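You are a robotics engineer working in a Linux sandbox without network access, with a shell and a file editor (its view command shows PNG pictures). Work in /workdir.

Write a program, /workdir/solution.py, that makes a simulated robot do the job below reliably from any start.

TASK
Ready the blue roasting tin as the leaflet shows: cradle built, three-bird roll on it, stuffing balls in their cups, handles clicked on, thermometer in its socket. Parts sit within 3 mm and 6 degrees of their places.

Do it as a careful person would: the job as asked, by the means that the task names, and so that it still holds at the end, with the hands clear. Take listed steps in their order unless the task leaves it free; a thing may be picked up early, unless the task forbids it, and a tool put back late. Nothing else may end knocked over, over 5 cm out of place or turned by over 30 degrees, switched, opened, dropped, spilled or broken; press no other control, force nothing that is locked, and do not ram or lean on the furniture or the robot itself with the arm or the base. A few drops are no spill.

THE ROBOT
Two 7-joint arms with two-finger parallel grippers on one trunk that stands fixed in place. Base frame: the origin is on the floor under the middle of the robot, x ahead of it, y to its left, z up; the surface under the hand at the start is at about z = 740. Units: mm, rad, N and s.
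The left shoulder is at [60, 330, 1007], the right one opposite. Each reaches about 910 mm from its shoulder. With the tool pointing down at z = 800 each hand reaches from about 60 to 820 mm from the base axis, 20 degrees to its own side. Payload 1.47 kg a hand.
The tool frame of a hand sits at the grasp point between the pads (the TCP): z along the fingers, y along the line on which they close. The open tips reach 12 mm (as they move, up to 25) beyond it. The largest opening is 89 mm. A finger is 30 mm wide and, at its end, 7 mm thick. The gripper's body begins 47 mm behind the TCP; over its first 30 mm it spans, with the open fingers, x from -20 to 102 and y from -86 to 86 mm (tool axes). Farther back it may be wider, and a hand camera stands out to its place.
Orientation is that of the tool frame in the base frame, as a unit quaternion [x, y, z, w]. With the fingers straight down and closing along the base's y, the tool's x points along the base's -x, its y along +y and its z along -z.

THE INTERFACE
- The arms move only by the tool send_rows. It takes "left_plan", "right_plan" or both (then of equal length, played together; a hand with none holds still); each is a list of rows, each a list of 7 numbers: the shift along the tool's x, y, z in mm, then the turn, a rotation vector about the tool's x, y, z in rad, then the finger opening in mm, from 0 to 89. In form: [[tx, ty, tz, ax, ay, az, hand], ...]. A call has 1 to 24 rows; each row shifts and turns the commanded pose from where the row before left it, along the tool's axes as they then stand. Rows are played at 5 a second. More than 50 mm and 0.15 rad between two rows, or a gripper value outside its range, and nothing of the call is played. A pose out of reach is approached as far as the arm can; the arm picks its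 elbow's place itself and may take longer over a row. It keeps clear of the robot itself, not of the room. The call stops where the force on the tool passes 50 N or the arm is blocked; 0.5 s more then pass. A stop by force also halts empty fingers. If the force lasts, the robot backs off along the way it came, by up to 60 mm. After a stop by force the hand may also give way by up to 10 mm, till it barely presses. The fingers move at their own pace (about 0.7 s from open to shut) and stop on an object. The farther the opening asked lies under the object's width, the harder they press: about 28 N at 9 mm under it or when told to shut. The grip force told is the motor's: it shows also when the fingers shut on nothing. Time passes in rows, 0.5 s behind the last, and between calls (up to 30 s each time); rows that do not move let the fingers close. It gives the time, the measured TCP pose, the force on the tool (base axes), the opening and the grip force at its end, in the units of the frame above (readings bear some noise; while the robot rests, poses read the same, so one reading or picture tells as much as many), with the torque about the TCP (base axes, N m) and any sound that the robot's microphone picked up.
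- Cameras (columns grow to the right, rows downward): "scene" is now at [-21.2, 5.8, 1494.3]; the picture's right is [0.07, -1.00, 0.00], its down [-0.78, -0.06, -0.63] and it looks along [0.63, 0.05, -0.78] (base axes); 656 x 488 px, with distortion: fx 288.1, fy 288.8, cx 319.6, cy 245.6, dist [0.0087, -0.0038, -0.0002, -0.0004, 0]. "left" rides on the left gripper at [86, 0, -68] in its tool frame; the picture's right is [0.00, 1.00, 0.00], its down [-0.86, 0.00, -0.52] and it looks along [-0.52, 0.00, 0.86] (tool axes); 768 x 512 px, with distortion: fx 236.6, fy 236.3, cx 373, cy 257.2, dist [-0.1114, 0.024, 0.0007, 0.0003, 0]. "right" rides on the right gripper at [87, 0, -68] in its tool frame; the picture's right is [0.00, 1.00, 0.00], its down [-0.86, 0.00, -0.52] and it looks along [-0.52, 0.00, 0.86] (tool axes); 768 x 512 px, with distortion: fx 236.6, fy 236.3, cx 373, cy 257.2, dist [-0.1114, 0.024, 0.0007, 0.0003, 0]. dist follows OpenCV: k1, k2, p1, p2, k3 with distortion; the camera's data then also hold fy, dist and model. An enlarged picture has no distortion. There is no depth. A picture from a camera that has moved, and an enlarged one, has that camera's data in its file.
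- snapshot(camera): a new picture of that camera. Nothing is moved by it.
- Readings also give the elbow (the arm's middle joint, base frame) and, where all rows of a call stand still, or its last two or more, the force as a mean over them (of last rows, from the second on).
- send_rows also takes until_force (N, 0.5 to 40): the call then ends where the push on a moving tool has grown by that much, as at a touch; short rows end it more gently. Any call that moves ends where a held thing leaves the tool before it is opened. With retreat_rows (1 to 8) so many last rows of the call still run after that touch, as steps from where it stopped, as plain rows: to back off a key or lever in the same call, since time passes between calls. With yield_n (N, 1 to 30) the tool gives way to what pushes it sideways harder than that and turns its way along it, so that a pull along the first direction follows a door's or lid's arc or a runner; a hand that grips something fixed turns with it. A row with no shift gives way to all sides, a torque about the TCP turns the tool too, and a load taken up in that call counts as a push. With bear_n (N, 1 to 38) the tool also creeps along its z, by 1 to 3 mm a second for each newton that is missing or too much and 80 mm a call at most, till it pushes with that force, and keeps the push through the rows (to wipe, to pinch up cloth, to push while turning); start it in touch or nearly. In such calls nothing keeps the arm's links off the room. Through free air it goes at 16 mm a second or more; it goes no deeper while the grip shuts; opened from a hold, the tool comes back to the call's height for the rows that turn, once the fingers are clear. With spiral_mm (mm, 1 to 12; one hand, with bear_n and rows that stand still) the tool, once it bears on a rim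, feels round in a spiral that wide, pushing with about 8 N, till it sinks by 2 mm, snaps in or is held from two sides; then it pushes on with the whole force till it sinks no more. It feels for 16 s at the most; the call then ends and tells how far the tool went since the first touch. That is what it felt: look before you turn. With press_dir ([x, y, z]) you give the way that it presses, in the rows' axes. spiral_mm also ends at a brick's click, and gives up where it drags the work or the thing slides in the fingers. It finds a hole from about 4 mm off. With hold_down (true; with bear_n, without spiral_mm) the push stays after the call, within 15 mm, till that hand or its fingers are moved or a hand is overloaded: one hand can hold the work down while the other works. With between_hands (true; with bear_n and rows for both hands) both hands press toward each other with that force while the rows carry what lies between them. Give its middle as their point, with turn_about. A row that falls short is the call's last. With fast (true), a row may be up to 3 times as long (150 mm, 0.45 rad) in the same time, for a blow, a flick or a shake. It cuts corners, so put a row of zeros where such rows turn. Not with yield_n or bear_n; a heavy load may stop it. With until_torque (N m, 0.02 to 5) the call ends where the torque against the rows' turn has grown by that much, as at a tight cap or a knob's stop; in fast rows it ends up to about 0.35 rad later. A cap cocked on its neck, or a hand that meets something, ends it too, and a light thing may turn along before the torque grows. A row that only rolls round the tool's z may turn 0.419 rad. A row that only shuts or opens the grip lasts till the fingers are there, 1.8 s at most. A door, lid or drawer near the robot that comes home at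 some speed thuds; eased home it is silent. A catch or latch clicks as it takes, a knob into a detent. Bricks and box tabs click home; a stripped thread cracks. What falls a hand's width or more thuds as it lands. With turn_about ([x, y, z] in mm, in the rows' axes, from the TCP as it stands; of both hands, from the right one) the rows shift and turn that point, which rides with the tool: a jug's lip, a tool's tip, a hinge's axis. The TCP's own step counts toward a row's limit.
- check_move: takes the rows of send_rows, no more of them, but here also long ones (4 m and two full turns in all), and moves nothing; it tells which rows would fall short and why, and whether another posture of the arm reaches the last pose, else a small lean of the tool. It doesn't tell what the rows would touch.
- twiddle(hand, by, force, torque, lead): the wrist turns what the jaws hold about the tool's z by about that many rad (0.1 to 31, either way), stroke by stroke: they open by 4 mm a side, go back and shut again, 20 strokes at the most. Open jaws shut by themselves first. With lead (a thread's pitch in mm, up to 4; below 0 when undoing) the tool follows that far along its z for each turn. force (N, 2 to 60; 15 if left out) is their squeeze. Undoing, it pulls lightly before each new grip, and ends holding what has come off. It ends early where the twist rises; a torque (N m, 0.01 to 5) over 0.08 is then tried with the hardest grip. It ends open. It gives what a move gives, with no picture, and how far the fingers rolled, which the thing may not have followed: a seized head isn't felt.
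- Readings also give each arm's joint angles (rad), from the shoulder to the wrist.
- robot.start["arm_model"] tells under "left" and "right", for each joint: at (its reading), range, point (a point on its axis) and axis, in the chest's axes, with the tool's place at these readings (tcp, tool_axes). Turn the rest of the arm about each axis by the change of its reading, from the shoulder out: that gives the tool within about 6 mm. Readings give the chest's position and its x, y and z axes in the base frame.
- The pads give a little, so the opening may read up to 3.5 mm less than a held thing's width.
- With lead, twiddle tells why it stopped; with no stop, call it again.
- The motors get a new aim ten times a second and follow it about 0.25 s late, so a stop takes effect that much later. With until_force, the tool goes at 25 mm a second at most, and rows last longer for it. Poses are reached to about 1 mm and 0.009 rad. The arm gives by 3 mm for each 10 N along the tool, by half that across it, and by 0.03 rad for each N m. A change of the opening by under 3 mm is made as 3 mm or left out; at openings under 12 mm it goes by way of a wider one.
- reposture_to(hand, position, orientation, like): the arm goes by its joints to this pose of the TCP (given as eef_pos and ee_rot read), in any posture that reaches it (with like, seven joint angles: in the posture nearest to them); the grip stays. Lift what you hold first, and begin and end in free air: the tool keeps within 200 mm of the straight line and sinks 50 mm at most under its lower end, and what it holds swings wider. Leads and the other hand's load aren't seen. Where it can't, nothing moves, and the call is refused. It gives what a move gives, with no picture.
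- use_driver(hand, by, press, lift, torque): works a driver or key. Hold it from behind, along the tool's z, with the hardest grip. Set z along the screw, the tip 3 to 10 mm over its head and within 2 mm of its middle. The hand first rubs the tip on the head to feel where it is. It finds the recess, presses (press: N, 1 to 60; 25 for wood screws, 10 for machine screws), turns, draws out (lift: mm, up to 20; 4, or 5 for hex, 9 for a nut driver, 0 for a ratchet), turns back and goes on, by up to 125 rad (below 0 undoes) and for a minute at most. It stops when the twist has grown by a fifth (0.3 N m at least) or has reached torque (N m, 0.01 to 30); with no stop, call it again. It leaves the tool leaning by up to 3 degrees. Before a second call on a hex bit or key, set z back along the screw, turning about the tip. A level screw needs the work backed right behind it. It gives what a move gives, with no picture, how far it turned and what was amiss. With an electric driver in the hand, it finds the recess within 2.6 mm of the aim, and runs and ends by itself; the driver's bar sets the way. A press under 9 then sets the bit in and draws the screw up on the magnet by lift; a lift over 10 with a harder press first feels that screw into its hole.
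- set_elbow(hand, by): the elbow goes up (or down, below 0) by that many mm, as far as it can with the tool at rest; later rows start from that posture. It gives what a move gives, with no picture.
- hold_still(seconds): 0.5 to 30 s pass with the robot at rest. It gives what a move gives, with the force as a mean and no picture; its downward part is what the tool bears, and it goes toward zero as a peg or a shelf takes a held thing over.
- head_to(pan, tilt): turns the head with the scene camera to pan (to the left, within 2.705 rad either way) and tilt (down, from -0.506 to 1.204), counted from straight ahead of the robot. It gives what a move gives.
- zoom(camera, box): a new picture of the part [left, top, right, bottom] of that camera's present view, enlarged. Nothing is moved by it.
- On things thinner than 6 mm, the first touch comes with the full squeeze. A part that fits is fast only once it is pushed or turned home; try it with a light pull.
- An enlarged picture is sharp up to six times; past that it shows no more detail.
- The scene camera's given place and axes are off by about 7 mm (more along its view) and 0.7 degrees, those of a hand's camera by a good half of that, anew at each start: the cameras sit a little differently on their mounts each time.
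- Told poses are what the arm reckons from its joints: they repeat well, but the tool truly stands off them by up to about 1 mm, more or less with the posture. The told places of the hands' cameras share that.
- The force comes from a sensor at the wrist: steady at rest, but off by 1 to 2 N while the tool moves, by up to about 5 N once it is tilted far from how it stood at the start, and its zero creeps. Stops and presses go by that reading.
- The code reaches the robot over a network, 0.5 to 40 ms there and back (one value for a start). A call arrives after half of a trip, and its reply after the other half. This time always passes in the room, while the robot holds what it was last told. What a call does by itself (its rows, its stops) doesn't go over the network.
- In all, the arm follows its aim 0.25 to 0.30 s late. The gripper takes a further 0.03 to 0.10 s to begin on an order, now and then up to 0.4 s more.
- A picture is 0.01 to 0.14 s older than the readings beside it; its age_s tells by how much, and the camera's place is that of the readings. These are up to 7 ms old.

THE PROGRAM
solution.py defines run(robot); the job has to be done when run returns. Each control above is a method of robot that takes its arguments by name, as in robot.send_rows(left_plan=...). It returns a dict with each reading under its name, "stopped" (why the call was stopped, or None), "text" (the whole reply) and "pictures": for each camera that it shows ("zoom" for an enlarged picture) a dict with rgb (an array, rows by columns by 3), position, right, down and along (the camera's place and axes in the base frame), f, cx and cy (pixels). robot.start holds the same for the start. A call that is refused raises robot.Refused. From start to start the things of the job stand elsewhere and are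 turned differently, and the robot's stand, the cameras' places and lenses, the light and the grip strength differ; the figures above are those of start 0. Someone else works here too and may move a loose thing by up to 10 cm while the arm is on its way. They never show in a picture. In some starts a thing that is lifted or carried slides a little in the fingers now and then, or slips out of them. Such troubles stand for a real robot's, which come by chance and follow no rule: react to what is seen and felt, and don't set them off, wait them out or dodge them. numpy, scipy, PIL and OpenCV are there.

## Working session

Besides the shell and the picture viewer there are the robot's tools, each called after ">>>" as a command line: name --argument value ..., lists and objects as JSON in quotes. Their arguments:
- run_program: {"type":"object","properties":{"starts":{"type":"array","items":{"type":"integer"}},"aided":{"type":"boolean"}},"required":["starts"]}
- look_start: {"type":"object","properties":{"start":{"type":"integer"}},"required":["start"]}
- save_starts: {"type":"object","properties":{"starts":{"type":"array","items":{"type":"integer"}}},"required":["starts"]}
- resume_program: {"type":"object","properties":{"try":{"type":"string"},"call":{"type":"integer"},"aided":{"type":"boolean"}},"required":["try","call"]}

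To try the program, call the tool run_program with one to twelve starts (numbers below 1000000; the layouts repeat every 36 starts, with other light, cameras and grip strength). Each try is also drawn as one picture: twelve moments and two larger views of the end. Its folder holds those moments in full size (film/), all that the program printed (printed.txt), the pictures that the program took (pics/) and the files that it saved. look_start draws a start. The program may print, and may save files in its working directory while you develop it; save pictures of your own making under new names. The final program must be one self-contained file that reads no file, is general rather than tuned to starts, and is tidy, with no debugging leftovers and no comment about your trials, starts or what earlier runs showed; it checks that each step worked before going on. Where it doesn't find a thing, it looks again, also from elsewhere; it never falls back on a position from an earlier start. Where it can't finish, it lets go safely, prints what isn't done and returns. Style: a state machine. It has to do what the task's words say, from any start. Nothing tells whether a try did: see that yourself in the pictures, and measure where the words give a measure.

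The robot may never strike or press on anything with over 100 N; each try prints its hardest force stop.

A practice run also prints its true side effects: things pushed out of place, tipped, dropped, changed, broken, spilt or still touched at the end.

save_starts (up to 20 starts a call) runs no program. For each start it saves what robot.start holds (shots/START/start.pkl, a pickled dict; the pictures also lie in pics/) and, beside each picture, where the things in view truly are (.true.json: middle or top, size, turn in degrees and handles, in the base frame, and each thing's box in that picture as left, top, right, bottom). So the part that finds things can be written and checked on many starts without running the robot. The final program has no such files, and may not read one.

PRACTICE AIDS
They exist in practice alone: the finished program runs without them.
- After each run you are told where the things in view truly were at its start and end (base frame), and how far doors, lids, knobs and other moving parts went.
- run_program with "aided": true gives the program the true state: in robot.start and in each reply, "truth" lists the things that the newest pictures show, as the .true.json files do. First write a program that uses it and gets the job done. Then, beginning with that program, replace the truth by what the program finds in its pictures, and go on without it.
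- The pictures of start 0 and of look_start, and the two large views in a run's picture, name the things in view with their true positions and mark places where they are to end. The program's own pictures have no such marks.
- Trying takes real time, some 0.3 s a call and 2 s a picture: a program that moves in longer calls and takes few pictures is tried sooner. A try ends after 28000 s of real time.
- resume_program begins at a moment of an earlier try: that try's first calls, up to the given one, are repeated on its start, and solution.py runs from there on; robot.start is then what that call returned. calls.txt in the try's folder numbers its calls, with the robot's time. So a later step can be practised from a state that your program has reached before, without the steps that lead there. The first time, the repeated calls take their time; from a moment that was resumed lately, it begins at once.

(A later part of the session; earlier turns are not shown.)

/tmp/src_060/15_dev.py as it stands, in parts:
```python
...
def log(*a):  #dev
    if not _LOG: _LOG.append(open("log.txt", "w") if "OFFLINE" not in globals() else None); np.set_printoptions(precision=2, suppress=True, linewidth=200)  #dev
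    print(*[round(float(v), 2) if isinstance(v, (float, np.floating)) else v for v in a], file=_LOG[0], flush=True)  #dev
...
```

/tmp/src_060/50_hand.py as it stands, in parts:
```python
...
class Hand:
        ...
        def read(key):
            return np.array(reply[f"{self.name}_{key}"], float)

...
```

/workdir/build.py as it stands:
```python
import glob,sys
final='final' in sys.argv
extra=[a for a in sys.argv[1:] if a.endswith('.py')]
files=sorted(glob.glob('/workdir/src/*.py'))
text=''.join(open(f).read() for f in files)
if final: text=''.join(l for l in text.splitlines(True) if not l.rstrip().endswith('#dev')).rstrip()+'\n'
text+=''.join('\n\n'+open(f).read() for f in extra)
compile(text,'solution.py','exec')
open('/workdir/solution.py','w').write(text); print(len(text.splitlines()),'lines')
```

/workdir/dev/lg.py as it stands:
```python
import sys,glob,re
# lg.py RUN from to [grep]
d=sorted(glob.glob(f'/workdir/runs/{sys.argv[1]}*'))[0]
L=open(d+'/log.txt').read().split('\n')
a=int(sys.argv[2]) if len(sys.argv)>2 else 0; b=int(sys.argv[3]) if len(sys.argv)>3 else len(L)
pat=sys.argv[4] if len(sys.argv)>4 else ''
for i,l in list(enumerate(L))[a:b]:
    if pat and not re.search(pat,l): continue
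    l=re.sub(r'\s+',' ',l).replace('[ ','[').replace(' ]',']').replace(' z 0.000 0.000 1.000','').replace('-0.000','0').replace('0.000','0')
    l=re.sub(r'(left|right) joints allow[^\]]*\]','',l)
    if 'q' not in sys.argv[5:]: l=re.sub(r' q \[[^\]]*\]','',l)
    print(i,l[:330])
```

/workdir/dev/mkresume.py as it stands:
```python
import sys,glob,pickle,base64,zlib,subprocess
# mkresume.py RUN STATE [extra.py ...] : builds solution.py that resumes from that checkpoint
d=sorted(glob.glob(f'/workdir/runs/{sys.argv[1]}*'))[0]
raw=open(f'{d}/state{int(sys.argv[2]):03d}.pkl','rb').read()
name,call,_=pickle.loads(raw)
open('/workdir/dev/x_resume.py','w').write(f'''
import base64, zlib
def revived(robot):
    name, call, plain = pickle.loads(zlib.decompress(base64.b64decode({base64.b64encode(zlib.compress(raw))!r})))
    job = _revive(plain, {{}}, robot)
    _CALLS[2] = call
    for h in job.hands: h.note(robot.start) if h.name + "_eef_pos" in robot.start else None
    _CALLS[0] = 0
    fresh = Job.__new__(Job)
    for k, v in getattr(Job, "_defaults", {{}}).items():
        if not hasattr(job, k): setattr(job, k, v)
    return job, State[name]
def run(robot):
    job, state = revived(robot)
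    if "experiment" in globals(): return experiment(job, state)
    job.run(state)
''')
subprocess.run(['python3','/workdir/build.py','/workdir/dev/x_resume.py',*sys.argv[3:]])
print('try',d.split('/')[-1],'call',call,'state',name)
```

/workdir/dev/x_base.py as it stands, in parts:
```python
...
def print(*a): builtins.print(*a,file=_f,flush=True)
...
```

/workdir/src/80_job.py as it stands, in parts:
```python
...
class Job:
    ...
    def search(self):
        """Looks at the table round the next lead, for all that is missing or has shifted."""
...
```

>>> run_program --starts '[27,28,29,30,31,32,33,34,35]'

```text
start 27: the program ran to its end; ended at 1211 s after 730 calls; force stops 0; side effects: none; picture: runs/060_start27/film.png
truly, at the start (base frame, mm): blue roasting tin middle [460.0, 159.0, 758.0], turned 80.0 degrees; cradle frame middle [452.0, 420.0, 791.0], turned -97.0 degrees; cradle frame middle [447.0, 372.0, 791.0], turned -97.0 degrees; cradle rod middle [614.0, 464.0, 759.0], turned -86.0 degrees; cradle rod middle [646.0, 466.0, 759.0], turned -86.0 degrees; cradle rod middle [678.0, 469.0, 759.0], turned -86.0 degrees; cradle rod middle [710.0, 471.0, 759.0], turned -86.0 degrees; cradle rod middle [742.0, 473.0, 759.0], turned -86.0 degrees; three-bird roll middle [629.0, -140.0, 772.0], turned -90.0 degrees; stuffing ball middle [702.0, -208.0, 756.0], turned -91.0 degrees; stuffing ball middle [404.0, -233.0, 755.0], turned 95.0 degrees; stuffing ball middle [755.0, -134.0, 755.0], turned 11.0 degrees; stuffing ball middle [508.0, -162.0, 759.0], turned 98.0 degrees; stuffing ball middle [681.0, 172.0, 755.0], turned -6.0 degrees; stuffing ball middle [555.0, -50.0, 759.0], turned 172.0 degrees; stuffing ball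 middle [382.0, -58.0, 755.0], turned 29.0 degrees
truly, at the end (base frame, mm): blue roasting tin middle [460.0, 159.0, 758.0], turned 80.0 degrees; cradle frame middle [443.0, 65.0, 787.0], turned -100.0 degrees; cradle frame middle [477.0, 252.0, 787.0], turned -100.0 degrees; cradle rod middle [460.0, 159.0, 770.0], turned 80.0 degrees; cradle rod middle [482.0, 156.0, 780.0], turned 80.0 degrees; cradle rod middle [438.0, 163.0, 780.0], turned 80.0 degrees; cradle rod middle [501.0, 152.0, 786.0], turned 79.0 degrees; cradle rod middle [419.0, 166.0, 786.0], turned 80.0 degrees; three-bird roll middle [460.0, 160.0, 803.0], turned -100.0 degrees; stuffing ball middle [392.0, 271.0, 759.0], turned 178.0 degrees; stuffing ball middle [357.0, 77.0, 759.0], turned 144.0 degrees; stuffing ball middle [370.0, 141.0, 759.0], turned 158.0 degrees; stuffing ball middle [549.0, 177.0, 759.0], turned 133.0 degrees; stuffing ball middle [528.0, 47.0, 759.0], turned -2.0 degrees; stuffing ball middle [538.0, 112.0, 759.0], turned -123.0 degrees; stuffing ball middle [562.0, 241.0, 759.0], turned 71.0 degrees
slid frame [-0.2  0.  -2.2  0.  -1.7 -0. ]
slid rod [ 2.7 -0.  -0.1 -0.  -2.4  0. ]
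setback in CHECK the rod doesn't sit right
slid rod [ 1.9 -0.   1.8 -0.  -1.4  0. ]

start 28: the program ran to its end; ended at 1356 s after 776 calls; force stops 0; side effects: none; picture: runs/060_start28/film.png
truly, at the start (base frame, mm): blue roasting tin middle [565.0, 60.0, 758.0], turned -90.0 degrees; cradle frame middle [491.0, 327.0, 791.0], turned -86.0 degrees; cradle frame middle [494.0, 279.0, 791.0], turned -86.0 degrees; cradle rod middle [583.0, 401.0, 759.0], turned -92.0 degrees; cradle rod middle [615.0, 400.0, 759.0], turned -92.0 degrees; cradle rod middle [647.0, 399.0, 759.0], turned -92.0 degrees; cradle rod middle [679.0, 398.0, 759.0], turned -92.0 degrees; cradle rod middle [711.0, 397.0, 759.0], turned -92.0 degrees; three-bird roll middle [629.0, -240.0, 772.0], turned -90.0 degrees; stuffing ball middle [357.0, 58.0, 755.0], turned 99.0 degrees; stuffing ball middle [389.0, -259.0, 755.0], turned -179.0 degrees; stuffing ball middle [744.0, -186.0, 755.0], turned 129.0 degrees; stuffing ball middle [531.0, -312.0, 759.0], turned 111.0 degrees; stuffing ball middle [364.0, -328.0, 755.0], turned 35.0 degrees; stuffing ball middle [823.0, -153.0, 755.0], turned 0.0 degrees; stuffing ball middle [338.0, -111.0, 755.0], turned 157.0 degrees
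truly, at the end (base frame, mm): blue roasting tin middle [565.0, 60.0, 758.0], turned -90.0 degrees; cradle frame middle [565.0, -35.0, 787.0], turned -90.0 degrees; cradle frame middle [565.0, 155.0, 787.0], turned -90.0 degrees; cradle rod middle [523.0, 61.0, 786.0], turned -90.0 degrees; cradle rod middle [606.0, 59.0, 786.0], turned 90.0 degrees; cradle rod middle [543.0, 61.0, 780.0], turned 90.0 degrees; cradle rod middle [566.0, 61.0, 770.0], turned 90.0 degrees; cradle rod middle [587.0, 60.0, 780.0], turned -90.0 degrees; three-bird roll middle [565.0, 60.0, 803.0], turned -90.0 degrees; stuffing ball middle [650.0, 158.0, 759.0], turned 144.0 degrees; stuffing ball middle [480.0, -40.0, 759.0], turned 166.0 degrees; stuffing ball middle [650.0, 93.0, 759.0], turned 113.0 degrees; stuffing ball middle [651.0, 27.0, 759.0], turned 108.0 degrees; stuffing ball middle [480.0, 93.0, 759.0], turned 36.0 degrees; stuffing ball middle [481.0, 160.0, 759.0], turned -15.0 degrees; stuffing ball middle [478.0, 27.0, 759.0], turned -144.0 degrees
setback in GRASP the rod isn't where it was
setback in GRASP the rod isn't where it was
slid rod [ 2.  -0.   1.6  0.  -2.6 -0. ]
setback in CHECK the thermometer doesn't sit right

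start 29: the program ran to its end; ended at 1161 s after 714 calls; force stops 0; side effects: none; picture: runs/060_start29/film.png
truly, at the start (base frame, mm): blue roasting tin middle [615.0, 60.0, 758.0], turned -90.0 degrees; cradle frame middle [432.0, 288.0, 791.0], turned -94.0 degrees; cradle frame middle [429.0, 240.0, 791.0], turned -94.0 degrees; cradle rod middle [668.0, 356.0, 759.0], turned -87.0 degrees; cradle rod middle [700.0, 358.0, 759.0], turned -87.0 degrees; cradle rod middle [732.0, 360.0, 759.0], turned -87.0 degrees; cradle rod middle [764.0, 362.0, 759.0], turned -87.0 degrees; cradle rod middle [796.0, 364.0, 759.0], turned -87.0 degrees; three-bird roll middle [679.0, -240.0, 772.0], turned -90.0 degrees; stuffing ball middle [808.0, -191.0, 755.0], turned -25.0 degrees; stuffing ball middle [545.0, -140.0, 759.0], turned 109.0 degrees; stuffing ball middle [591.0, -222.0, 759.0], turned 131.0 degrees; stuffing ball middle [413.0, -312.0, 755.0], turned 35.0 degrees; stuffing ball middle [422.0, -157.0, 755.0], turned -174.0 degrees; stuffing ball middle [574.0, -316.0, 759.0], turned 165.0 degrees; stuffing ball middle [414.0, 2.0, 755.0], turned -11.0 degrees
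truly, at the end (base frame, mm): blue roasting tin middle [615.0, 60.0, 758.0], turned -90.0 degrees; cradle frame middle [614.0, -35.0, 787.0], turned -90.0 degrees; cradle frame middle [615.0, 155.0, 787.0], turned -90.0 degrees; cradle rod middle [615.0, 60.0, 770.0], turned -90.0 degrees; cradle rod middle [637.0, 60.0, 780.0], turned -90.0 degrees; cradle rod middle [593.0, 60.0, 780.0], turned -90.0 degrees; cradle rod middle [657.0, 60.0, 786.0], turned -90.0 degrees; cradle rod middle [572.0, 60.0, 786.0], turned -90.0 degrees; three-bird roll middle [615.0, 60.0, 803.0], turned -90.0 degrees; stuffing ball middle [532.0, 159.0, 759.0], turned -39.0 degrees; stuffing ball middle [700.0, 160.0, 759.0], turned -154.0 degrees; stuffing ball middle [700.0, 27.0, 759.0], turned 116.0 degrees; stuffing ball middle [529.0, 93.0, 759.0], turned 35.0 degrees; stuffing ball middle [528.0, 27.0, 759.0], turned -114.0 degrees; stuffing ball middle [528.0, -38.0, 759.0], turned -119.0 degrees; stuffing ball middle [700.0, 94.0, 759.0], turned 34.0 degrees
setback in GRASP the fingers met something on their way down
slid thermometer [-0.7 -0.   1.9 -0.   3.7  0. ]

start 30: the program ran to its end; ended at 1280 s after 755 calls; force stops 0; side effects: none; picture: runs/060_start30/film.png
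truly, at the start (base frame, mm): blue roasting tin middle [665.0, 60.0, 758.0], turned -90.0 degrees; cradle frame middle [604.0, 310.0, 791.0], turned -84.0 degrees; cradle frame middle [609.0, 263.0, 791.0], turned -84.0 degrees; cradle rod middle [715.0, 375.0, 759.0], turned -95.0 degrees; cradle rod middle [747.0, 372.0, 759.0], turned -95.0 degrees; cradle rod middle [779.0, 370.0, 759.0], turned -95.0 degrees; cradle rod middle [811.0, 367.0, 759.0], turned -95.0 degrees; cradle rod middle [842.0, 364.0, 759.0], turned -95.0 degrees; three-bird roll middle [752.0, -237.0, 772.0], turned -89.0 degrees; stuffing ball middle [616.0, -157.0, 759.0], turned 91.0 degrees; stuffing ball middle [663.0, -149.0, 759.0], turned 77.0 degrees; stuffing ball middle [669.0, -315.0, 759.0], turned 3.0 degrees; stuffing ball middle [601.0, -318.0, 759.0], turned 127.0 degrees; stuffing ball middle [513.0, -145.0, 755.0], turned -87.0 degrees; stuffing ball middle [855.0, -160.0, 755.0], turned -27.0 degrees; stuffing ball middle [379.0, -139.0, 755.0], turned -79.0 degrees
truly, at the end (base frame, mm): blue roasting tin middle [665.0, 60.0, 758.0], turned -90.0 degrees; cradle frame middle [665.0, -35.0, 787.0], turned -90.0 degrees; cradle frame middle [665.0, 155.0, 787.0], turned -90.0 degrees; cradle rod middle [643.0, 60.0, 780.0], turned 90.0 degrees; cradle rod middle [665.0, 60.0, 770.0], turned 90.0 degrees; cradle rod middle [687.0, 61.0, 780.0], turned 90.0 degrees; cradle rod middle [707.0, 60.0, 786.0], turned 90.0 degrees; cradle rod middle [622.0, 62.0, 786.0], turned 90.0 degrees; three-bird roll middle [665.0, 60.0, 803.0], turned -90.0 degrees; stuffing ball middle [752.0, 159.0, 759.0], turned 52.0 degrees; stuffing ball middle [750.0, -39.0, 759.0],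 turned 76.0 degrees; stuffing ball middle [578.0, 26.0, 759.0], turned 78.0 degrees; stuffing ball middle [579.0, 93.0, 759.0], turned 127.0 degrees; stuffing ball middle [751.0, 93.0, 759.0], turned -41.0 degrees; stuffing ball middle [579.0, 157.0, 759.0], turned -39.0 degrees; stuffing ball middle [579.0, -40.0, 759.0], turned -109.0 degrees
setback in CHECK the rod doesn't sit right
slid rod [ 1.  -0.  10.8  0.   3.   0. ]
slid handle [ 0.9  0.   1.3 -0.   0.7  0. ]

start 31: the program ran to its end; ended at 1134 s after 691 calls; force stops 0; side effects: none; picture: runs/060_start31/film.png
truly, at the start (base frame, mm): blue roasting tin middle [615.0, 210.0, 758.0], turned -90.0 degrees; cradle frame middle [498.0, 449.0, 791.0], turned -91.0 degrees; cradle frame middle [498.0, 401.0, 791.0], turned -91.0 degrees; cradle rod middle [661.0, 497.0, 759.0], turned -95.0 degrees; cradle rod middle [693.0, 494.0, 759.0], turned -95.0 degrees; cradle rod middle [725.0, 491.0, 759.0], turned -95.0 degrees; cradle rod middle [757.0, 488.0, 759.0], turned -95.0 degrees; cradle rod middle [789.0, 485.0, 759.0], turned -95.0 degrees; three-bird roll middle [679.0, -90.0, 772.0], turned -90.0 degrees; stuffing ball middle [416.0, 219.0, 755.0], turned -30.0 degrees; stuffing ball middle [797.0, -23.0, 755.0], turned 2.0 degrees; stuffing ball middle [363.0, -131.0, 755.0], turned 148.0 degrees; stuffing ball middle [782.0, -83.0, 755.0], turned -24.0 degrees; stuffing ball middle [435.0, -50.0, 755.0], turned -46.0 degrees; stuffing ball middle [372.0, 107.0, 755.0], turned -166.0 degrees; stuffing ball middle [603.0, -141.0, 759.0], turned -21.0 degrees
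truly, at the end (base frame, mm): blue roasting tin middle [615.0, 210.0, 758.0], turned -90.0 degrees; cradle frame middle [616.0, 115.0, 787.0], turned -90.0 degrees; cradle frame middle [615.0, 305.0, 787.0], turned -90.0 degrees; cradle rod middle [615.0, 209.0, 770.0], turned 90.0 degrees; cradle rod middle [637.0, 210.0, 780.0], turned 90.0 degrees; cradle rod middle [593.0, 211.0, 780.0], turned 90.0 degrees; cradle rod middle [658.0, 211.0, 786.0], turned 90.0 degrees; cradle rod middle [573.0, 210.0, 786.0], turned -90.0 degrees; three-bird roll middle [615.0, 211.0, 803.0], turned -90.0 degrees; stuffing ball middle [701.0, 112.0, 759.0], turned -15.0 degrees; stuffing ball middle [530.0, 307.0, 759.0], turned 3.0 degrees; stuffing ball middle [529.0, 177.0, 759.0], turned -151.0 degrees; stuffing ball middle [530.0, 244.0, 759.0], turned -29.0 degrees; stuffing ball middle [701.0, 244.0, 759.0], turned 0.0 degrees; stuffing ball middle [700.0, 177.0, 759.0], turned -136.0 degrees; stuffing ball middle [528.0, 111.0, 759.0], turned 24.0 degrees
slid roll [ 0.4 -0.   1.5 -0.  -0.2 -0. ]

start 32: the program ran to its end; ended at 1427 s after 872 calls; force stops 0; side effects: none; picture: runs/060_start32/film.png
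truly, at the start (base frame, mm): blue roasting tin middle [436.0, 116.0, 758.0], turned -173.0 degrees; cradle frame middle [494.0, 393.0, 791.0], turned -90.0 degrees; cradle frame middle [494.0, 345.0, 791.0], turned -90.0 degrees; cradle rod middle [625.0, 438.0, 759.0], turned -89.0 degrees; cradle rod middle [657.0, 438.0, 759.0], turned -89.0 degrees; cradle rod middle [689.0, 439.0, 759.0], turned -89.0 degrees; cradle rod middle [721.0, 439.0, 759.0], turned -89.0 degrees; cradle rod middle [753.0, 440.0, 759.0], turned -89.0 degrees; three-bird roll middle [629.0, -190.0, 772.0], turned -90.0 degrees; stuffing ball middle [650.0, 125.0, 755.0], turned -73.0 degrees; stuffing ball middle [384.0, -87.0, 755.0], turned 54.0 degrees; stuffing ball middle [405.0, -330.0, 755.0], turned -149.0 degrees; stuffing ball middle [751.0, -249.0, 755.0], turned -128.0 degrees; stuffing ball middle [726.0, -73.0, 755.0], turned 48.0 degrees; stuffing ball middle [666.0, 53.0, 755.0], turned 77.0 degrees; stuffing ball middle [464.0, -51.0, 755.0], turned 74.0 degrees
truly, at the end (base frame, mm): blue roasting tin middle [436.0, 116.0, 758.0], turned -173.0 degrees; cradle frame middle [342.0, 106.0, 787.0], turned -173.0 degrees; cradle frame middle [531.0, 128.0, 787.0], turned -173.0 degrees; cradle rod middle [431.0, 157.0, 786.0], turned -173.0 degrees; cradle rod middle [441.0, 74.0, 786.0], turned -173.0 degrees; cradle rod middle [437.0, 117.0, 770.0], turned -173.0 degrees; cradle rod middle [438.0, 95.0, 780.0], turned -173.0 degrees; cradle rod middle [433.0, 138.0, 780.0], turned -173.0 degrees; three-bird roll middle [436.0, 117.0, 803.0], turned 7.0 degrees; stuffing ball middle [544.0, 44.0, 759.0], turned -133.0 degrees; stuffing ball middle [524.0,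 213.0, 759.0], turned 16.0 degrees; stuffing ball middle [458.0, 204.0, 759.0], turned -51.0 degrees; stuffing ball middle [348.0, 19.0, 759.0], turned -35.0 degrees; stuffing ball middle [328.0, 188.0, 759.0], turned -120.0 degrees; stuffing ball middle [478.0, 34.0, 759.0], turned 24.0 degrees; stuffing ball middle [394.0, 197.0, 759.0], turned -62.0 degrees
slid frame [-0.4  0.  -0.9 -0.  -0.8 -0. ]
slid rod [ 1.2  0.   1.4  0.  -2.1  0. ]
slid rod [ 0.7 -0.   0.5 -0.  -1.3 -0. ]
setback in CARRY the arm was stopped on its way
LOST roll [499.  19. 900.] 293
slid roll [ 0.2  0.   0.2  0.  -0.8  0. ]
slid roll [-1.6 -0.  -0.1  0.  -4.4  0. ]
setback in CHECK the roll doesn't sit right
setback in AIM the ball isn't where it was

start 33: the program ran to its end; ended at 1252 s after 698 calls; force stops 0; side effects: none; picture: runs/060_start33/film.png
truly, at the start (base frame, mm): blue roasting tin middle [565.0, 110.0, 758.0], turned -90.0 degrees; cradle frame middle [358.0, 228.0, 791.0], turned -79.0 degrees; cradle frame middle [368.0, 181.0, 791.0], turned -79.0 degrees; cradle rod middle [603.0, 410.0, 759.0], turned -85.0 degrees; cradle rod middle [634.0, 413.0, 759.0], turned -85.0 degrees; cradle rod middle [666.0, 415.0, 759.0], turned -85.0 degrees; cradle rod middle [698.0, 418.0, 759.0], turned -85.0 degrees; cradle rod middle [730.0, 421.0, 759.0], turned -85.0 degrees; three-bird roll middle [629.0, -190.0, 772.0], turned -90.0 degrees; stuffing ball middle [351.0, -3.0, 755.0], turned 107.0 degrees; stuffing ball middle [726.0, -259.0, 755.0], turned 42.0 degrees; stuffing ball middle [489.0, -187.0, 759.0], turned 87.0 degrees; stuffing ball middle [522.0, -90.0, 760.0], turned -59.0 degrees; stuffing ball middle [365.0, -208.0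, 755.0], turned -156.0 degrees; stuffing ball middle [717.0, -101.0, 755.0], turned 84.0 degrees; stuffing ball middle [489.0, -237.0, 759.0], turned 80.0 degrees
truly, at the end (base frame, mm): blue roasting tin middle [565.0, 110.0, 758.0], turned -90.0 degrees; cradle frame middle [565.0, 15.0, 787.0], turned -90.0 degrees; cradle frame middle [565.0, 205.0, 787.0], turned -90.0 degrees; cradle rod middle [566.0, 110.0, 770.0], turned 90.0 degrees; cradle rod middle [587.0, 110.0, 780.0], turned 90.0 degrees; cradle rod middle [543.0, 111.0, 780.0], turned 90.0 degrees; cradle rod middle [608.0, 109.0, 786.0], turned -90.0 degrees; cradle rod middle [524.0, 110.0, 786.0], turned 90.0 degrees; three-bird roll middle [565.0, 110.0, 803.0], turned -90.0 degrees; stuffing ball middle [650.0, 143.0, 759.0], turned 152.0 degrees; stuffing ball middle [650.0, 77.0, 759.0], turned 42.0 degrees; stuffing ball middle [651.0, 209.0, 759.0], turned 177.0 degrees; stuffing ball middle [478.0, 208.0, 759.0], turned -148.0 degrees; stuffing ball middle [478.0, 142.0, 759.0], turned -171.0 degrees; stuffing ball middle [479.0, 11.0, 759.0], turned 83.0 degrees; stuffing ball middle [480.0, 76.0, 759.0], turned 66.0 degrees
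slid rod [ 1.4  0.  -0.4  0.  -1.1  0. ]
setback in CHOOSE the handle can't be brought to its place
setback in CHOOSE the handle can't be brought to its place
setback in CHOOSE the handle can't be brought to its place
setback in CHOOSE the handle can't be brought to its place
setback in CHOOSE the handle can't be brought to its place
setback in CHOOSE the handle can't be brought to its place
Stopped because the handle can't be brought to its place. Not in place: 1 x handle, 1 x thermometer

start 34: the program ran to its end; ended at 1354 s after 778 calls; force stops 0; side effects: none; picture: runs/060_start34/film.png
truly, at the start (base frame, mm): blue roasting tin middle [516.0, 86.0, 758.0], turned 4.0 degrees; cradle frame middle [474.0, 315.0, 791.0], turned -97.0 degrees; cradle frame middle [468.0, 268.0, 791.0], turned -97.0 degrees; cradle rod middle [652.0, 427.0, 759.0], turned -93.0 degrees; cradle rod middle [684.0, 426.0, 759.0], turned -93.0 degrees; cradle rod middle [716.0, 424.0, 759.0], turned -93.0 degrees; cradle rod middle [747.0, 423.0, 759.0], turned -93.0 degrees; cradle rod middle [779.0, 421.0, 759.0], turned -93.0 degrees; three-bird roll middle [679.0, -190.0, 772.0], turned -90.0 degrees; stuffing ball middle [407.0, -133.0, 755.0], turned 46.0 degrees; stuffing ball middle [419.0, -244.0, 755.0], turned -66.0 degrees; stuffing ball middle [715.0, 186.0, 755.0], turned -132.0 degrees; stuffing ball middle [597.0, -235.0, 759.0], turned 19.0 degrees; stuffing ball middle [850.0, -158.0, 755.0], turned 98.0 degrees; stuffing ball middle [713.0, 60.0, 755.0], turned -75.0 degrees; stuffing ball middle [827.0, -230.0, 755.0], turned -82.0 degrees
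truly, at the end (base frame, mm): blue roasting tin middle [516.0, 86.0, 758.0], turned 4.0 degrees; cradle frame middle [611.0, 93.0, 787.0], turned -176.0 degrees; cradle frame middle [421.0, 80.0, 787.0], turned -176.0 degrees; cradle rod middle [518.0, 45.0, 786.0], turned -176.0 degrees; cradle rod middle [515.0, 108.0, 780.0], turned -176.0 degrees; cradle rod middle [516.0, 86.0, 770.0], turned -176.0 degrees; cradle rod middle [517.0, 65.0, 780.0], turned -176.0 degrees; cradle rod middle [514.0, 128.0, 786.0], turned -176.0 degrees; three-bird roll middle [517.0, 86.0, 803.0], turned -176.0 degrees; stuffing ball middle [555.0, 3.0, 759.0], turned 109.0 degrees; stuffing ball middle [543.0, 175.0, 759.0], turned 90.0 degrees; stuffing ball middle [488.0, 0.0, 759.0], turned 127.0 degrees; stuffing ball middle [621.0, 6.0, 759.0], turned 97.0 degrees; stuffing ball middle [412.0, 165.0, 759.0], turned -91.0 degrees; stuffing ball middle [609.0, 179.0, 759.0], turned -147.0 degrees; stuffing ball middle [477.0, 170.0, 759.0], turned 4.0 degrees
slid rod [ 2.   0.   1.8  0.  -2.8  0. ]
slid thermometer [-1.2  0.   1.9 -0.   0.4 -0. ]

start 35: the program ran to its end; ended at 771 s after 467 calls; force stops 0; side effects: roast roll broken; picture: runs/060_start35/film.png
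truly, at the start (base frame, mm): blue roasting tin middle [543.0, 227.0, 758.0], turned -175.0 degrees; cradle frame middle [524.0, 447.0, 791.0], turned -89.0 degrees; cradle frame middle [525.0, 399.0, 791.0], turned -89.0 degrees; cradle rod middle [662.0, 523.0, 759.0], turned -99.0 degrees; cradle rod middle [694.0, 518.0, 759.0], turned -99.0 degrees; cradle rod middle [725.0, 513.0, 759.0], turned -99.0 degrees; cradle rod middle [757.0, 508.0, 759.0], turned -99.0 degrees; cradle rod middle [788.0, 504.0, 759.0], turned -99.0 degrees; three-bird roll middle [694.0, -85.0, 772.0], turned -87.0 degrees; stuffing ball middle [558.0, -70.0, 759.0], turned -156.0 degrees; stuffing ball middle [368.0, 31.0, 755.0], turned -89.0 degrees; stuffing ball middle [882.0, -37.0, 755.0], turned -38.0 degrees; stuffing ball middle [540.0, -140.0, 759.0], turned -171.0 degrees; stuffing ball middle [764.0, 224.0, 755.0], turned -93.0 degrees; stuffing ball middle [401.0, -186.0, 755.0], turned -66.0 degrees; stuffing ball middle [859.0, -96.0, 755.0], turned -29.0 degrees
truly, at the end (base frame, mm): blue roasting tin middle [543.0, 227.0, 758.0], turned -175.0 degrees; cradle frame middle [449.0, 219.0, 787.0], turned -175.0 degrees; cradle frame middle [638.0, 237.0, 787.0], turned 6.0 degrees; cradle rod middle [543.0, 228.0, 770.0], turned -174.0 degrees; cradle rod middle [544.0, 206.0, 780.0], turned -174.0 degrees; cradle rod middle [540.0, 249.0, 780.0], turned -174.0 degrees; cradle rod middle [546.0, 185.0, 786.0], turned -175.0 degrees; cradle rod middle [537.0, 269.0, 786.0], turned -175.0 degrees; three-bird roll middle [544.0, 225.0, 801.0], turned 6.0 degrees; stuffing ball middle [558.0, -70.0, 759.0], turned -156.0 degrees; stuffing ball middle [368.0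, 31.0, 755.0], turned -89.0 degrees; stuffing ball middle [882.0, -37.0, 755.0], turned -38.0 degrees; stuffing ball middle [540.0, -140.0, 759.0], turned -171.0 degrees; stuffing ball middle [764.0, 224.0, 755.0], turned -93.0 degrees; stuffing ball middle [401.0, -186.0, 755.0], turned -66.0 degrees; stuffing ball middle [859.0, -96.0, 755.0], turned -29.0 degrees
slid frame [-0.2  0.1 13.9 -0.   4.4 -0. ]
setback in SEAT the frame doesn't go down into its place
slid frame [-2.   0.   3.7 -0.   0.9 -0. ]
slid rod [ 2.7 -0.   0.7 -0.  -2.4  0. ]
setback in CHECK the rod doesn't sit right
slid rod [ 1.9 -0.   0.6 -0.  -2.3  0. ]
slid rod [ 1.5  0.  -0.   0.  -2.1  0. ]
slid rod [ 2.4 -0.   4.  -0.  -2.  -0. ]
setback in CHECK the roll doesn't sit right
setback in CHECK the roll doesn't sit right
slid roll [ 1.4 -0.   1.7 -0.  -4.   0. ]
slid roll [ 1.  -0.   0.3 -0.  -1.8  0. ]
slid roll [ 3.6 -0.   5.7 -0.1 -9.3 -0. ]
setback in CHECK the roll doesn't sit right
setback in GRASP the roll isn't where it was
setback in CHOOSE a roll is not in sight
Stopped because a roll is not in sight. Not in place: 1 x roll, 8 x ball, 2 x handle, 1 x thermometer
```

```bash
cd /workdir; grep -n "^move .* roll\|SETBACK" runs/060_start35/log.txt | cut -c1-170; L=$(grep -n "^move .* roll" runs/060_start35/log.txt | head -1 | cut -d: -f1); python3 dev/lg.py 060_start35 $L $((L+105)) | grep -v " play \| zoom \|checkpoint" | cut -c1-200
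```

```text
203:SETBACK the frame doesn't go down into its place
484:SETBACK the rod doesn't sit right
933:move left roll (688.9 -78.6 785.5 yaw -86.6 z 0.258 0.015 -0.966) -> (543.2 226.6 817.1 yaw 5.5 z 0.000 -0.000 -1.000) True
1011:SETBACK the roll doesn't sit right
1018:move left roll (545.2 227.2 817.1 yaw 5.9 z 0.000 -0.000 -1.000) -> (543.2 226.6 817.1 yaw 5.4 z 0.000 -0.000 -1.000) True
1096:SETBACK the roll doesn't sit right
1103:move left roll (548.2 227.5 816.9 yaw 6.0 z -0.173 -0.018 -0.985) -> (545.5 226.8 816.9 yaw 5.4 z -0.173 -0.016 -0.985) True
1178:move left roll (321.7 179.5 781.8 yaw -90.9 z -0.090 0.179 -0.980) -> (545.5 226.8 816.9 yaw 5.4 z -0.173 -0.016 -0.985) True
1276:SETBACK the roll doesn't sit right
1283:move left roll (540.5 226.7 812.4 yaw 5.6 z 0.134 0.013 -0.991) -> (540.8 226.3 816.9 yaw 5.4 z 0.173 0.016 -0.985) True
1300:SETBACK the roll isn't where it was
1355:SETBACK a roll is not in sight
933 == AIM
935  l t 524.2 [568.31 75.95 880.71] e [-0.22 0.42 0.87 0.15 -0.15 -0.18] F [-0.6 -0.3 0.] M [0.04 -0.1 0.] gap 70.5 0.1 
937  l t 526.6 [627.04 -82.21 840.31] e [0. 0.72 1.05 -0.21 -0.04 0.1] F [-0.7 -0.4 0.5] M [0.06 -0.09 0.01] gap 70.5 0.2 
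940  l t 528.5 [670.44 -79.51 851.81] e [-0.15 0.75 1.19 -0.21 -0.06 -0.07] F [-0.7 -0.6 0.5] M [0.09 -0.1 0.02] gap 70.5 0.0 
942  fit roll (695.0 -85.3 771.7 yaw 94.2 z 0.001 -0.020 1.000) moved [-7.02 -2.1 -0.58 -0. -1.14 0.84] proof 0.73
943  fit roll (695.1 -84.9 771.4 yaw 94.3 z 0.002 -0.031 1.000) moved [-6.64 -2.18 -0.89 0. -1.79 0.96] proof 0.72
944 == GRASP
946  l t 530.8 [666.53 -88.42 849.41] e [-0.48 0.31 0.91 -0.15 -0.3 0.27] F [-0.7 -0.7 0.8] M [0.1 -0.08 0.03] gap 70.5 0.1 
948  l t 532.6 [679.33 -86.32 814.01] e [-0.93 0.29 0.61 -0.15 -0.3 0.27] F [-0.8 -0.7 0.9] M [0.09 -0.08 0.03] gap 70.5 0.0 
950  fit roll (694.9 -84.9 771.7 yaw 93.9 z 0.001 -0.020 1.000) moved [0.37 0.11 -0. 0. 0. -0.3] proof 0.7
952  l t 535.6 [690.43 -85.82 784.21] e [-0.03 0.04 0.4 -0.15 -0.3 0.27] F [-0.2 -1.2 1.1] M [0.15 0.01 0.06] gap 70.5 0.1 
954  l t 537.7 [690.53 -85.72 784.91] e [-0.13 -0.29 -0.22 0.35 -0.27 0.34] F [-1.6 0. 3.2] M [0.13 -0.09 0.04] gap 46.8 8.6 
956  l t 538.4 [690.53 -85.72 784.91] e [-0.13 -0.29 -0.22 0.35 -0.27 0.33] F [-1.4 -0.1 3.4] M [0.1 -0.13 0.02] gap 46.5 7.6 
957 held [0.13 0.29 0.22 -0.35 0.27 -0.34]
959  fit squashed roll (695.2 -85.2 769.7 yaw -86.2 z -0.342 -0.026 0.939) moved [-0.24 -0.86 -1.68 0. -0.84 -0.14] proof 0.75
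960  in hand [-0.3 0.79 1.9 -0.34 1.11 -0.2]
961 == LIFT
963  l t 540.3 [689.63 -85.62 834.11] e [-0.28 0.82 0.23 -0.08 -0.05 0.22] F [-0.8 -0.7 -3.3] M [0.09 -0.06 0.03] gap 46.0 5.7 
965  fit squashed roll (694.2 -85.4 819.3 yaw -86.5 z -0.336 -0.012 0.942) moved [0.29 0. 0.3 -0. -0.62 -0.] proof 0.72
966  in hand [-0.16 0.79 1.6 -0.34 1.73 -0.2]
967  fit squashed roll (694.2 -85.4 819.2 yaw -86.5 z -0.336 -0.011 0.942) moved [0.29 0. 0.3 0. -0.62 -0.] proof 0.72
968  in hand [-0.16 0.79 1.6 -0.34 1.73 -0.2]
969  slid? [0.71 0.72 0.72]
970 == CARRY
973  l t 545.2 [615.91 70.37 899.92] e [-0.62 0.49 -0.05 0.27 -0.19 -0.02] F [-0.5 -0.4 -3.9] M [0.07 -0.06 0.] gap 46.0 5.5 
975  l t 549.4 [542.31 226.67 867.9] e [-0.72 -0.21 -0.57 0.23 0.18 0.3] F [-0.3 -0.1 -4.2] M [0.02 -0.06 0.] gap 46.0 5.4 
977  fit tin (543.1 226.7 739.8 yaw -174.6 z 0.001 0 1.000) moved [0.03 -0.12 -0.22 -0.01 -0.06 -0.08] proof 0.82
979  fit squashed roll (542.6 226.0 851.3 yaw 5.0 z -0.016 -0.006 1.000) moved [0.07 -0. -0.71 0. 0.23 0.] proof 0.75
980  in hand [-0.15 0.8 2.61 -0.34 0.89 -0.2]
981  fit squashed roll (542.6 226.0 851.3 yaw 5.0 z -0.016 -0.006 1.000) moved [0.07 0. -0.72 0. 0.23 -0.] proof 0.75
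982  in hand [-0.16 0.8 2.62 -0.34 0.88 -0.2]
983  slid? [0.72 0.75 0.75]
984 == SEAT
987  l t 551.5 [542.71 226.67 825.1] e [-0.31 -0.12 -0.77 0.23 0.18 0.27] F [-0.5 -0.3 -4.4] M [0.05 -0.08 0.] gap 46.0 5.2 
989  l t 552.5 [542.81 226.57 825.3] e [-0.46 -0.11 -0.97 0.23 0.18 0.27] F [-0.5 -0.2 -4.4] M [0.04 -0.08 -0.01] gap 46.0 5.4 
991  l t 555.7 [543.51 226.77 816.9] e [0.28 -0.24 -2.07 0.23 0.18 0.27] F [-0.1 -0.1 -3.7] M [0.01 -0.07 0.] gap 46.0 5.9 stopped in row 15 (left hand): the held thing left the tool; the commanded po
992 seat height -0.43 error [0.49 0.19]
993 == RELEASE
996  l t 556.7 [543.51 226.77 817.1] e [0.29 -0.23 -0.21 0.23 0.18 0.27] F [-0.4 0. -0.2] M [0.01 -0.08 -0.01] gap 62.8 0.0 
998  l t 558.3 [543.41 226.47 842.3] e [0.04 -0.1 -0.41 0.23 0.18 0.27] F [-0.3 -0.1 -0.5] M [0.02 -0.06 -0.02] gap 62.8 0.0 
1000  l t 560.0 [543.51 225.97 887.] e [-0.11 0.14 -0.11 0.23 0.18 0.27] F [-0.4 -0.2 -0.5] M [0.04 -0.07 -0.01] gap 62.8 0.1 
1001 == CHECK
1004  l t 561.9 [547.11 180.87 885.9] e [-0.52 0.39 0.72 0.23 0.18 0.27] F [-0.6 0. -0.2] M [0.02 -0.1 0.] gap 62.8 0.0 
1006  fit tin (543.2 226.4 739.9 yaw -174.5 z 0.001 0.002 1.000) moved [-0.04 0.29 -0.15 0.09 -0.08 0.04] proof 0.8
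1007  fit roll (545.2 227.2 803.4 yaw -174.1) moved [-2.05 -0.47 0. 0. 0. 0.5] proof 0.68
1008  fit roll (542.8 227.1 800.9 yaw -174.1 z 0.035 0.003 0.999) moved [0.28 -0.58 -2.46 0. -2.02 0.48] proof 0.74
1009 placed roll [-2.05 -0.47 0. 0. 0. 0.5]
1010 SETBACK the roll doesn't sit right
1011 == RECOVER
1014  l t 565.5 [547.21 180.47 926.6] e [-0.46 0.79 0.02 0.23 0.18 0.27] F [-0.4 -0.1 -0.5] M [0.01 -0.07 -0.01] gap 62.8 0.1 
1015 == CHOOSE
1017 move left roll (545.2 227.2 817.1 yaw 5.9 z 0 0 -1.000) -> (543.2 226.6 817.1 yaw 5.4 z 0 0 -1.000) True
1018 == AIM
1020  l t 567.2 [549.51 182.47 886.5] e [-0.32 -0.03 0.61 0.21 0.36 0.09] F [-0.3 0. -0.2] M [0.01 -0.06 0.] gap 70.0 0.1 
1023  l t 569.1 [545.31 227.07 887.1] e [0.12 0.17 0.01 0.21 0.36 0.09] F [-0.3 -0.2 -0.3] M [0.04 -0.06 0.] gap 70.0 0.1 
1025  fit roll (543.7 227.0 801.4 yaw -174.2 z 0.017 0.002 1.000) moved [1.5 0.03 -2.02 0. -0.97 -0.19] proof 0.75
1026  fit roll (542.8 227.2 800.6 yaw -174.0 z 0.039 0.004 0.999) moved [2.39 -0.18 -2.78 -0. -2.22 0.03] proof 0.74
1027 == GRASP
1029  l t 571.7 [544.31 227.47 846.7] e [-0.1 -0.36 0.39 0.14 0.51 0.48] F [-0.2 0.1 -0.2] M [-0.01 -0.05 0.] gap 70.0 0.1 
1031  fit roll (543.3 226.8 801.4 yaw -174.3 z 0.017 0.002 1.000) moved [0.4 0.24 0. -0. -0. -0.03] proof 0.75
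1033  l t 574.8 [544.31 227.17 814.79] e [0.41 -0.06 0.28 -0.05 -0.18 0.36] F [-0.3 -0.1 -0.2] M [0.02 -0.07 0.] gap 70.0 0.0 
1035  l t 575.9 [544.41 227.27 815.2] e [0.51 -0.15 -0.12 0.06 -0.06 0.36] F [-0.1 0.2 0.5] M [0.04 -0.02 0.03] gap 46.8 4.6 
1037  l t 576.7 [544.41 227.27 815.2] e [0.51 -0.15 -0.12 0.06 -0.06 0.36] F [-0.1 0.2 0.6] M [0.05 -0.05 0.01] gap 46.8 4.6 
```

```bash
cd /workdir; ls runs/060_start35/; grep -l "broken" runs/*/* 2>/dev/null | head -30
```

```text
calls.txt
film
film.png
fits.pkl
log.txt
pics
printed.txt
searches.pkl
solution.py
state000.pkl
state001.pkl
state002.pkl
state003.pkl
state004.pkl
state005.pkl
state006.pkl
state007.pkl
state008.pkl
state009.pkl
state010.pkl
state011.pkl
state012.pkl
state013.pkl
state014.pkl
state015.pkl
state016.pkl
state017.pkl
state018.pkl
state019.pkl
state020.pkl
state021.pkl
state022.pkl
state023.pkl
state024.pkl
state025.pkl
state026.pkl
state027.pkl
state028.pkl
state029.pkl
state030.pkl
state031.pkl
state032.pkl
state033.pkl
state034.pkl
state035.pkl
state036.pkl
state037.pkl
state038.pkl
state039.pkl
state040.pkl
state041.pkl
state042.pkl
state043.pkl
state044.pkl
state045.pkl
state046.pkl
state047.pkl
state048.pkl
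state049.pkl
state050.pkl
state051.pkl
state052.pkl
state053.pkl
state054.pkl
state055.pkl
state056.pkl
state057.pkl
state058.pkl
state059.pkl
state060.pkl
state061.pkl
state062.pkl
state063.pkl
state064.pkl
state065.pkl
state066.pkl
state067.pkl
```

```bash
cd /workdir; ls dev; cat > dev/rollgrips.py <<'E'
import glob,re,sys,numpy as np
for f in sorted(sum((glob.glob(f'/workdir/runs/{a}_*/log.txt') for a in sys.argv[1:]),[])):
    L=open(f).read().split('\n'); kind=None; i=0; st=None; rec=None
    for i,l in enumerate(L):
        m=re.match(r'move (\w+) (\w+) \((\S+) (\S+) (\S+) yaw (\S+) z (\S+) (\S+) (\S+)\)',l)
        if m: kind=m.group(2); mv=m
        if l.startswith('== '): st=l[3:]
        if kind!='roll': continue
        if l=='== GRASP': rec=[]; head='%s %s (%.0f,%.0f) lean %2.0f'%(f.split('/')[3].replace('_start','s'),mv.group(1)[0],float(mv.group(3)),float(mv.group(4)),np.degrees(np.arccos(min(1,-float(mv.group(9))))))
        m=re.search(r'F \[(.*?)\].*gap (\S+) (\S+) q \[.*?\](.*)',l)
        if m and rec is not None:
            F=np.array(m.group(1).split(),float); g=float(m.group(2))
            if st=='GRASP' and g>60: F0=F
            if g<56: rec.append('%s%.1f/%s'%(st[0],g,m.group(3))+('[%.1f %.1f]'%(np.linalg.norm((F-F0)[:2]),(F-F0)[2]) if st=='GRASP' and len(rec)==0 else '')+('!' if 'left the tool' in m.group(4) else ''))
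        if l.startswith('placed roll') and rec is not None:
            z=[x for x in L[i-2:i] if 'fit roll' in x]; zz=re.search(r'\(\S+ \S+ (\S+) ',z[-1]).group(1) if z else '-'
            print(head,' '.join(rec[:3]+rec[-1:]),'z',zz); rec=None
E
python3 dev/rollgrips.py 040 042 053 060
```

```text
ballpics.py
balls.py
balltest.py
balltest2.py
camoff.py
cams.pkl
cat.py
e_film.py
e_one.py
e_roll.py
e_top.py
e_two.py
e_var.py
ed.py
errs.py
errs2.py
findtest.py
fingfit.py
fit_frame.py
fit_rest.py
fit_tin.py
fit_tin2.py
fit_tin3.py
fits.py
fk.py
g2.py
g3.py
grasps.py
grips.py
gv.py
hookwhy.py
knob.py
knob2.py
layouts.pkl
lg.py
mkresume.py
mkworld.py
mount13L.npy
mount13R.npy
mount2L.npy
parfit.py
pinches.py
plantest.py
plantest2.py
sheet.py
srch.py
swivel.py
synth.py
tinset.pkl
tinset.py
track.py
u.py
v.py
why.py
world0.pkl
world1.pkl
world10.pkl
world3.pkl
world4.pkl
world5.pkl
world6.pkl
world7.pkl
world8.pkl
world9.pkl
x_balls.py
x_base.py
x_cfg.py
x_drop.py
x_drop2.py
x_elbow.py
x_fing.py
x_fix.py
x_handle.py
x_pinch.py
x_resume.py
x_roll.py
x_roll2.py
x_slide.py
x_stop2.py
x_survey.py
040s0 r (734,-253) lean  0 G47.2/5.1[0.4 2.1] G47.2/5.9 L46.8/5.0 S46.8/4.9 z 804.7
040s1 l (625,-142) lean 15 G47.6/7.0[1.0 3.2] G47.6/7.0 L47.3/6.0 S47.3/6.0 z 801.7
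040s11 r (730,-191) lean  0 G47.1/5.5[0.7 2.6] G47.1/5.3 L46.7/5.3 S47.1/4.8 z 804.1
040s12 r (629,-238) lean  0 G47.2/5.7[0.9 2.4] G47.2/5.9 L46.8/4.8 S46.8/4.7 z 801.8
040s16 l (676,-138) lean 18 G47.1/7.1[0.5 2.1] G47.1/7.1 L46.8/6.6 S46.8/6.4 z 802.2
040s17 l (626,-140) lean 10 G47.5/6.8[0.9 1.9] G47.5/6.5 L47.3/5.9 S47.3/5.7 z 801.4
040s2 r (633,-241) lean  0 G46.8/6.0[0.9 2.2] G46.8/6.3 L46.3/5.5 S46.3/5.8 z 802.4
040s5 r (635,-244) lean  0 G47.2/7.1[1.5 2.6] G46.8/6.3 L46.8/6.1 S46.8/5.0 z 804.8
040s7 l (676,-89) lean 15 G47.2/7.3[0.3 1.9] G47.2/7.7 L46.8/6.6 S46.8/5.9 z 804.5
040s7 l (549,174) lean  0 G46.4/6.9[0.3 0.2] G46.4/7.1 L46.4/5.7 S46.4/6.3 z 801.3
040s9 r (679,-240) lean  0 G47.3/5.4[0.3 2.3] G47.6/5.8 L47.3/5.0 S47.3/5.3 z 804.3
042s10 r (631,-187) lean  5 G47.2/6.1[0.2 2.7] G47.2/6.0 L47.2/5.7 S47.2/6.2 z 801.8
042s13 r (632,-242) lean  0 G46.8/6.6[2.0 2.1] G46.8/7.2 L46.3/5.2 S46.3/5.3 z 804.5
042s15 r (630,-189) lean  0 G47.7/6.3[0.9 2.7] G47.7/5.7 L47.2/5.2 S47.2/5.2 z 804.3
042s3 l (625,-140) lean 10 G47.6/6.6[1.1 1.5] G47.6/5.9 L47.3/5.3 S47.3/5.9 z 801.1
042s4 r (633,-245) lean  0 G47.2/6.0[0.4 2.3] G47.2/6.4 L46.8/5.5 S47.2/4.7 z 801.7
042s6 r (700,-177) lean  9 G47.2/6.2[1.5 2.3] G47.2/5.5 L46.8/4.8 S46.8/5.1 z 803.7
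042s8 r (680,-240) lean  0 G47.1/5.5[0.3 2.7] G47.1/6.1 L46.7/4.7 S46.7/5.6 z 804.4
053s18 l (630,-90) lean  5 G47.9/7.4[0.9 3.0] G47.6/5.7 L47.3/5.6 S47.3/5.0 z 804.3
053s19 l (724,-135) lean 28 G47.5/6.7[1.0 1.7] G47.5/6.5 L46.8/6.0 S46.8/6.2 z 803.4
053s20 r (631,-249) lean  0 G47.1/5.8[0.8 1.7] G47.1/4.9 L46.7/5.2 S46.7/5.3 z 803.4
053s22 r (634,-190) lean  0 G47.2/6.1[0.3 2.6] G47.2/5.2 L47.2/4.6 S47.2/5.0 z 802.9
053s23 r (630,-189) lean  0 G47.3/6.3[0.2 2.3] G46.9/7.2 L46.4/5.7 S46.4/6.0 z 802.9
053s24 l (614,-140) lean 10 G47.5/6.6[0.2 2.0] G46.9/6.5 G46.9/6.4 S46.9/5.9 z 803.8
053s25 r (729,-243) lean  0 G47.2/5.9[0.1 2.3] G47.2/6.2 L46.7/5.5 S46.7/5.4 z 805.0
053s26 l (677,-140) lean 18 G47.5/6.6[0.2 1.6] G47.5/6.2 L47.3/5.2 S47.3/6.0 z 802.8
053s26 l (615,158) lean  0 G47.3/4.9[0.3 0.5] G47.3/4.9 L47.3/5.1 S47.3/4.7 z 801.5
060s27 l (627,-136) lean 10 G47.7/6.8[0.6 1.7] G47.7/7.2 L47.2/6.0 S47.2/6.1 z 804.4
060s28 r (632,-243) lean  0 G47.2/5.7[0.5 1.4] G47.2/5.6 L46.8/4.9 S46.8/5.0 z 803.7
060s29 r (678,-237) lean  0 G47.3/6.2[0.1 1.7] G47.3/5.6 L46.8/5.0 S46.8/5.1 z 804.4
060s30 r (750,-236) lean 10 G47.2/6.3[1.4 2.9] G47.2/6.3 L46.8/5.0 S46.8/5.3 z 804.4
060s31 l (676,-90) lean 15 G48.0/6.3[0.3 1.8] G48.0/6.2 L47.6/5.5 S47.2/5.0 z 802.6
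060s32 l (640,-104) lean 11 G47.6/6.6[0.3 2.0] G47.6/6.8 L47.2/6.1 S47.2/5.9 z 802.4
060s32 l (340,299) lean  5 G47.2/6.3[1.5 3.1] G47.2/5.8 L47.2/5.3 S46.9/4.9 z 801.2
060s33 r (630,-190) lean  0 G46.8/5.6[0.6 2.5] G46.8/5.7 L46.8/5.0 S46.8/5.5 z 803.8
060s34 r (679,-189) lean  0 G47.4/6.0[0.1 2.8] G47.4/6.1 L46.6/5.1 S46.6/5.5 z 801.6
060s35 l (689,-79) lean 15 G46.8/8.6[1.8 2.1] G46.5/7.6 L46.0/5.7 S46.0/5.9! z 800.9
060s35 l (545,227) lean  0 G46.8/4.6[0.4 0.7] G46.8/4.6 L46.5/4.1 S46.8/4.1 z 801.1
060s35 l (322,180) lean 11 G45.2/8.8[0.7 3.7] G46.0/2.6! G46.0/2.2 S41.5/4.9 z 798.8
```

```bash
cd /workdir; sed -n 985,1100p runs/060_start35/log.txt | grep "checkpoint\|left the tool" | cut -c1-420; cat > dev/e_none.py <<'E'
def experiment(job, state):
    return
E
python3 dev/mkresume.py 060_start35 45 dev/e_none.py
```

```text
checkpoint 43 call 340
    l t 555.7 [543.51 226.77 816.9 ] e [ 0.28 -0.24 -2.07  0.23  0.18  0.27] F [-0.1 -0.1 -3.7] M [ 0.01 -0.07  0.  ] gap 46.0 5.9 q [0.141 0.298 0.075 2.129 -0.047 0.721 0.332] stopped in row 15 (left hand): the held thing left the tool; the commanded pose is now the measured one 
checkpoint 44 call 343
checkpoint 45 call 349
checkpoint 46 call 350
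checkpoint 47 call 362
checkpoint 48 call 365
checkpoint 49 call 371
checkpoint 50 call 377
2522 lines
try 060_start35 call 349 state RECOVER
```

>>> resume_program --try "060_start35" --call 349

```text
start 35: the program ran to its end; ended at 562 s after 0 calls; force stops 0; side effects: none; picture: runs/061_start35/film.png
truly, at the start (base frame, mm): blue roasting tin middle [543.0, 227.0, 758.0], turned -175.0 degrees; cradle frame middle [524.0, 447.0, 791.0], turned -89.0 degrees; cradle frame middle [525.0, 399.0, 791.0], turned -89.0 degrees; cradle rod middle [662.0, 523.0, 759.0], turned -99.0 degrees; cradle rod middle [694.0, 518.0, 759.0], turned -99.0 degrees; cradle rod middle [725.0, 513.0, 759.0], turned -99.0 degrees; cradle rod middle [757.0, 508.0, 759.0], turned -99.0 degrees; cradle rod middle [788.0, 504.0, 759.0], turned -99.0 degrees; three-bird roll middle [694.0, -85.0, 772.0], turned -87.0 degrees; stuffing ball middle [558.0, -70.0, 759.0], turned -156.0 degrees; stuffing ball middle [368.0, 31.0, 755.0], turned -89.0 degrees; stuffing ball middle [882.0, -37.0, 755.0], turned -38.0 degrees; stuffing ball middle [540.0, -140.0, 759.0], turned -171.0 degrees; stuffing ball middle [764.0, 224.0, 755.0], turned -93.0 degrees; stuffing ball middle [401.0, -186.0, 755.0], turned -66.0 degrees; stuffing ball middle [859.0, -96.0, 755.0], turned -29.0 degrees
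truly, at the end (base frame, mm): blue roasting tin middle [543.0, 227.0, 758.0], turned -175.0 degrees; cradle frame middle [449.0, 218.0, 787.0], turned -175.0 degrees; cradle frame middle [638.0, 237.0, 787.0], turned 6.0 degrees; cradle rod middle [543.0, 227.0, 770.0], turned -174.0 degrees; cradle rod middle [544.0, 205.0, 780.0], turned -174.0 degrees; cradle rod middle [540.0, 249.0, 780.0], turned -174.0 degrees; cradle rod middle [546.0, 185.0, 786.0], turned -174.0 degrees; cradle rod middle [537.0, 269.0, 786.0], turned -174.0 degrees; three-bird roll middle [544.0, 227.0, 803.0], turned 6.0 degrees; stuffing ball middle [558.0, -70.0, 759.0], turned -156.0 degrees; stuffing ball middle [368.0, 31.0, 755.0], turned -89.0 degrees; stuffing ball middle [882.0, -37.0, 755.0], turned -38.0 degrees; stuffing ball middle [540.0, -140.0, 759.0], turned -171.0 degrees; stuffing ball middle [764.0, 224.0, 755.0], turned -93.0 degrees; stuffing ball middle [401.0, -186.0, 755.0], turned -66.0 degrees; stuffing ball middle [859.0, -96.0, 755.0], turned -29.0 degrees
```

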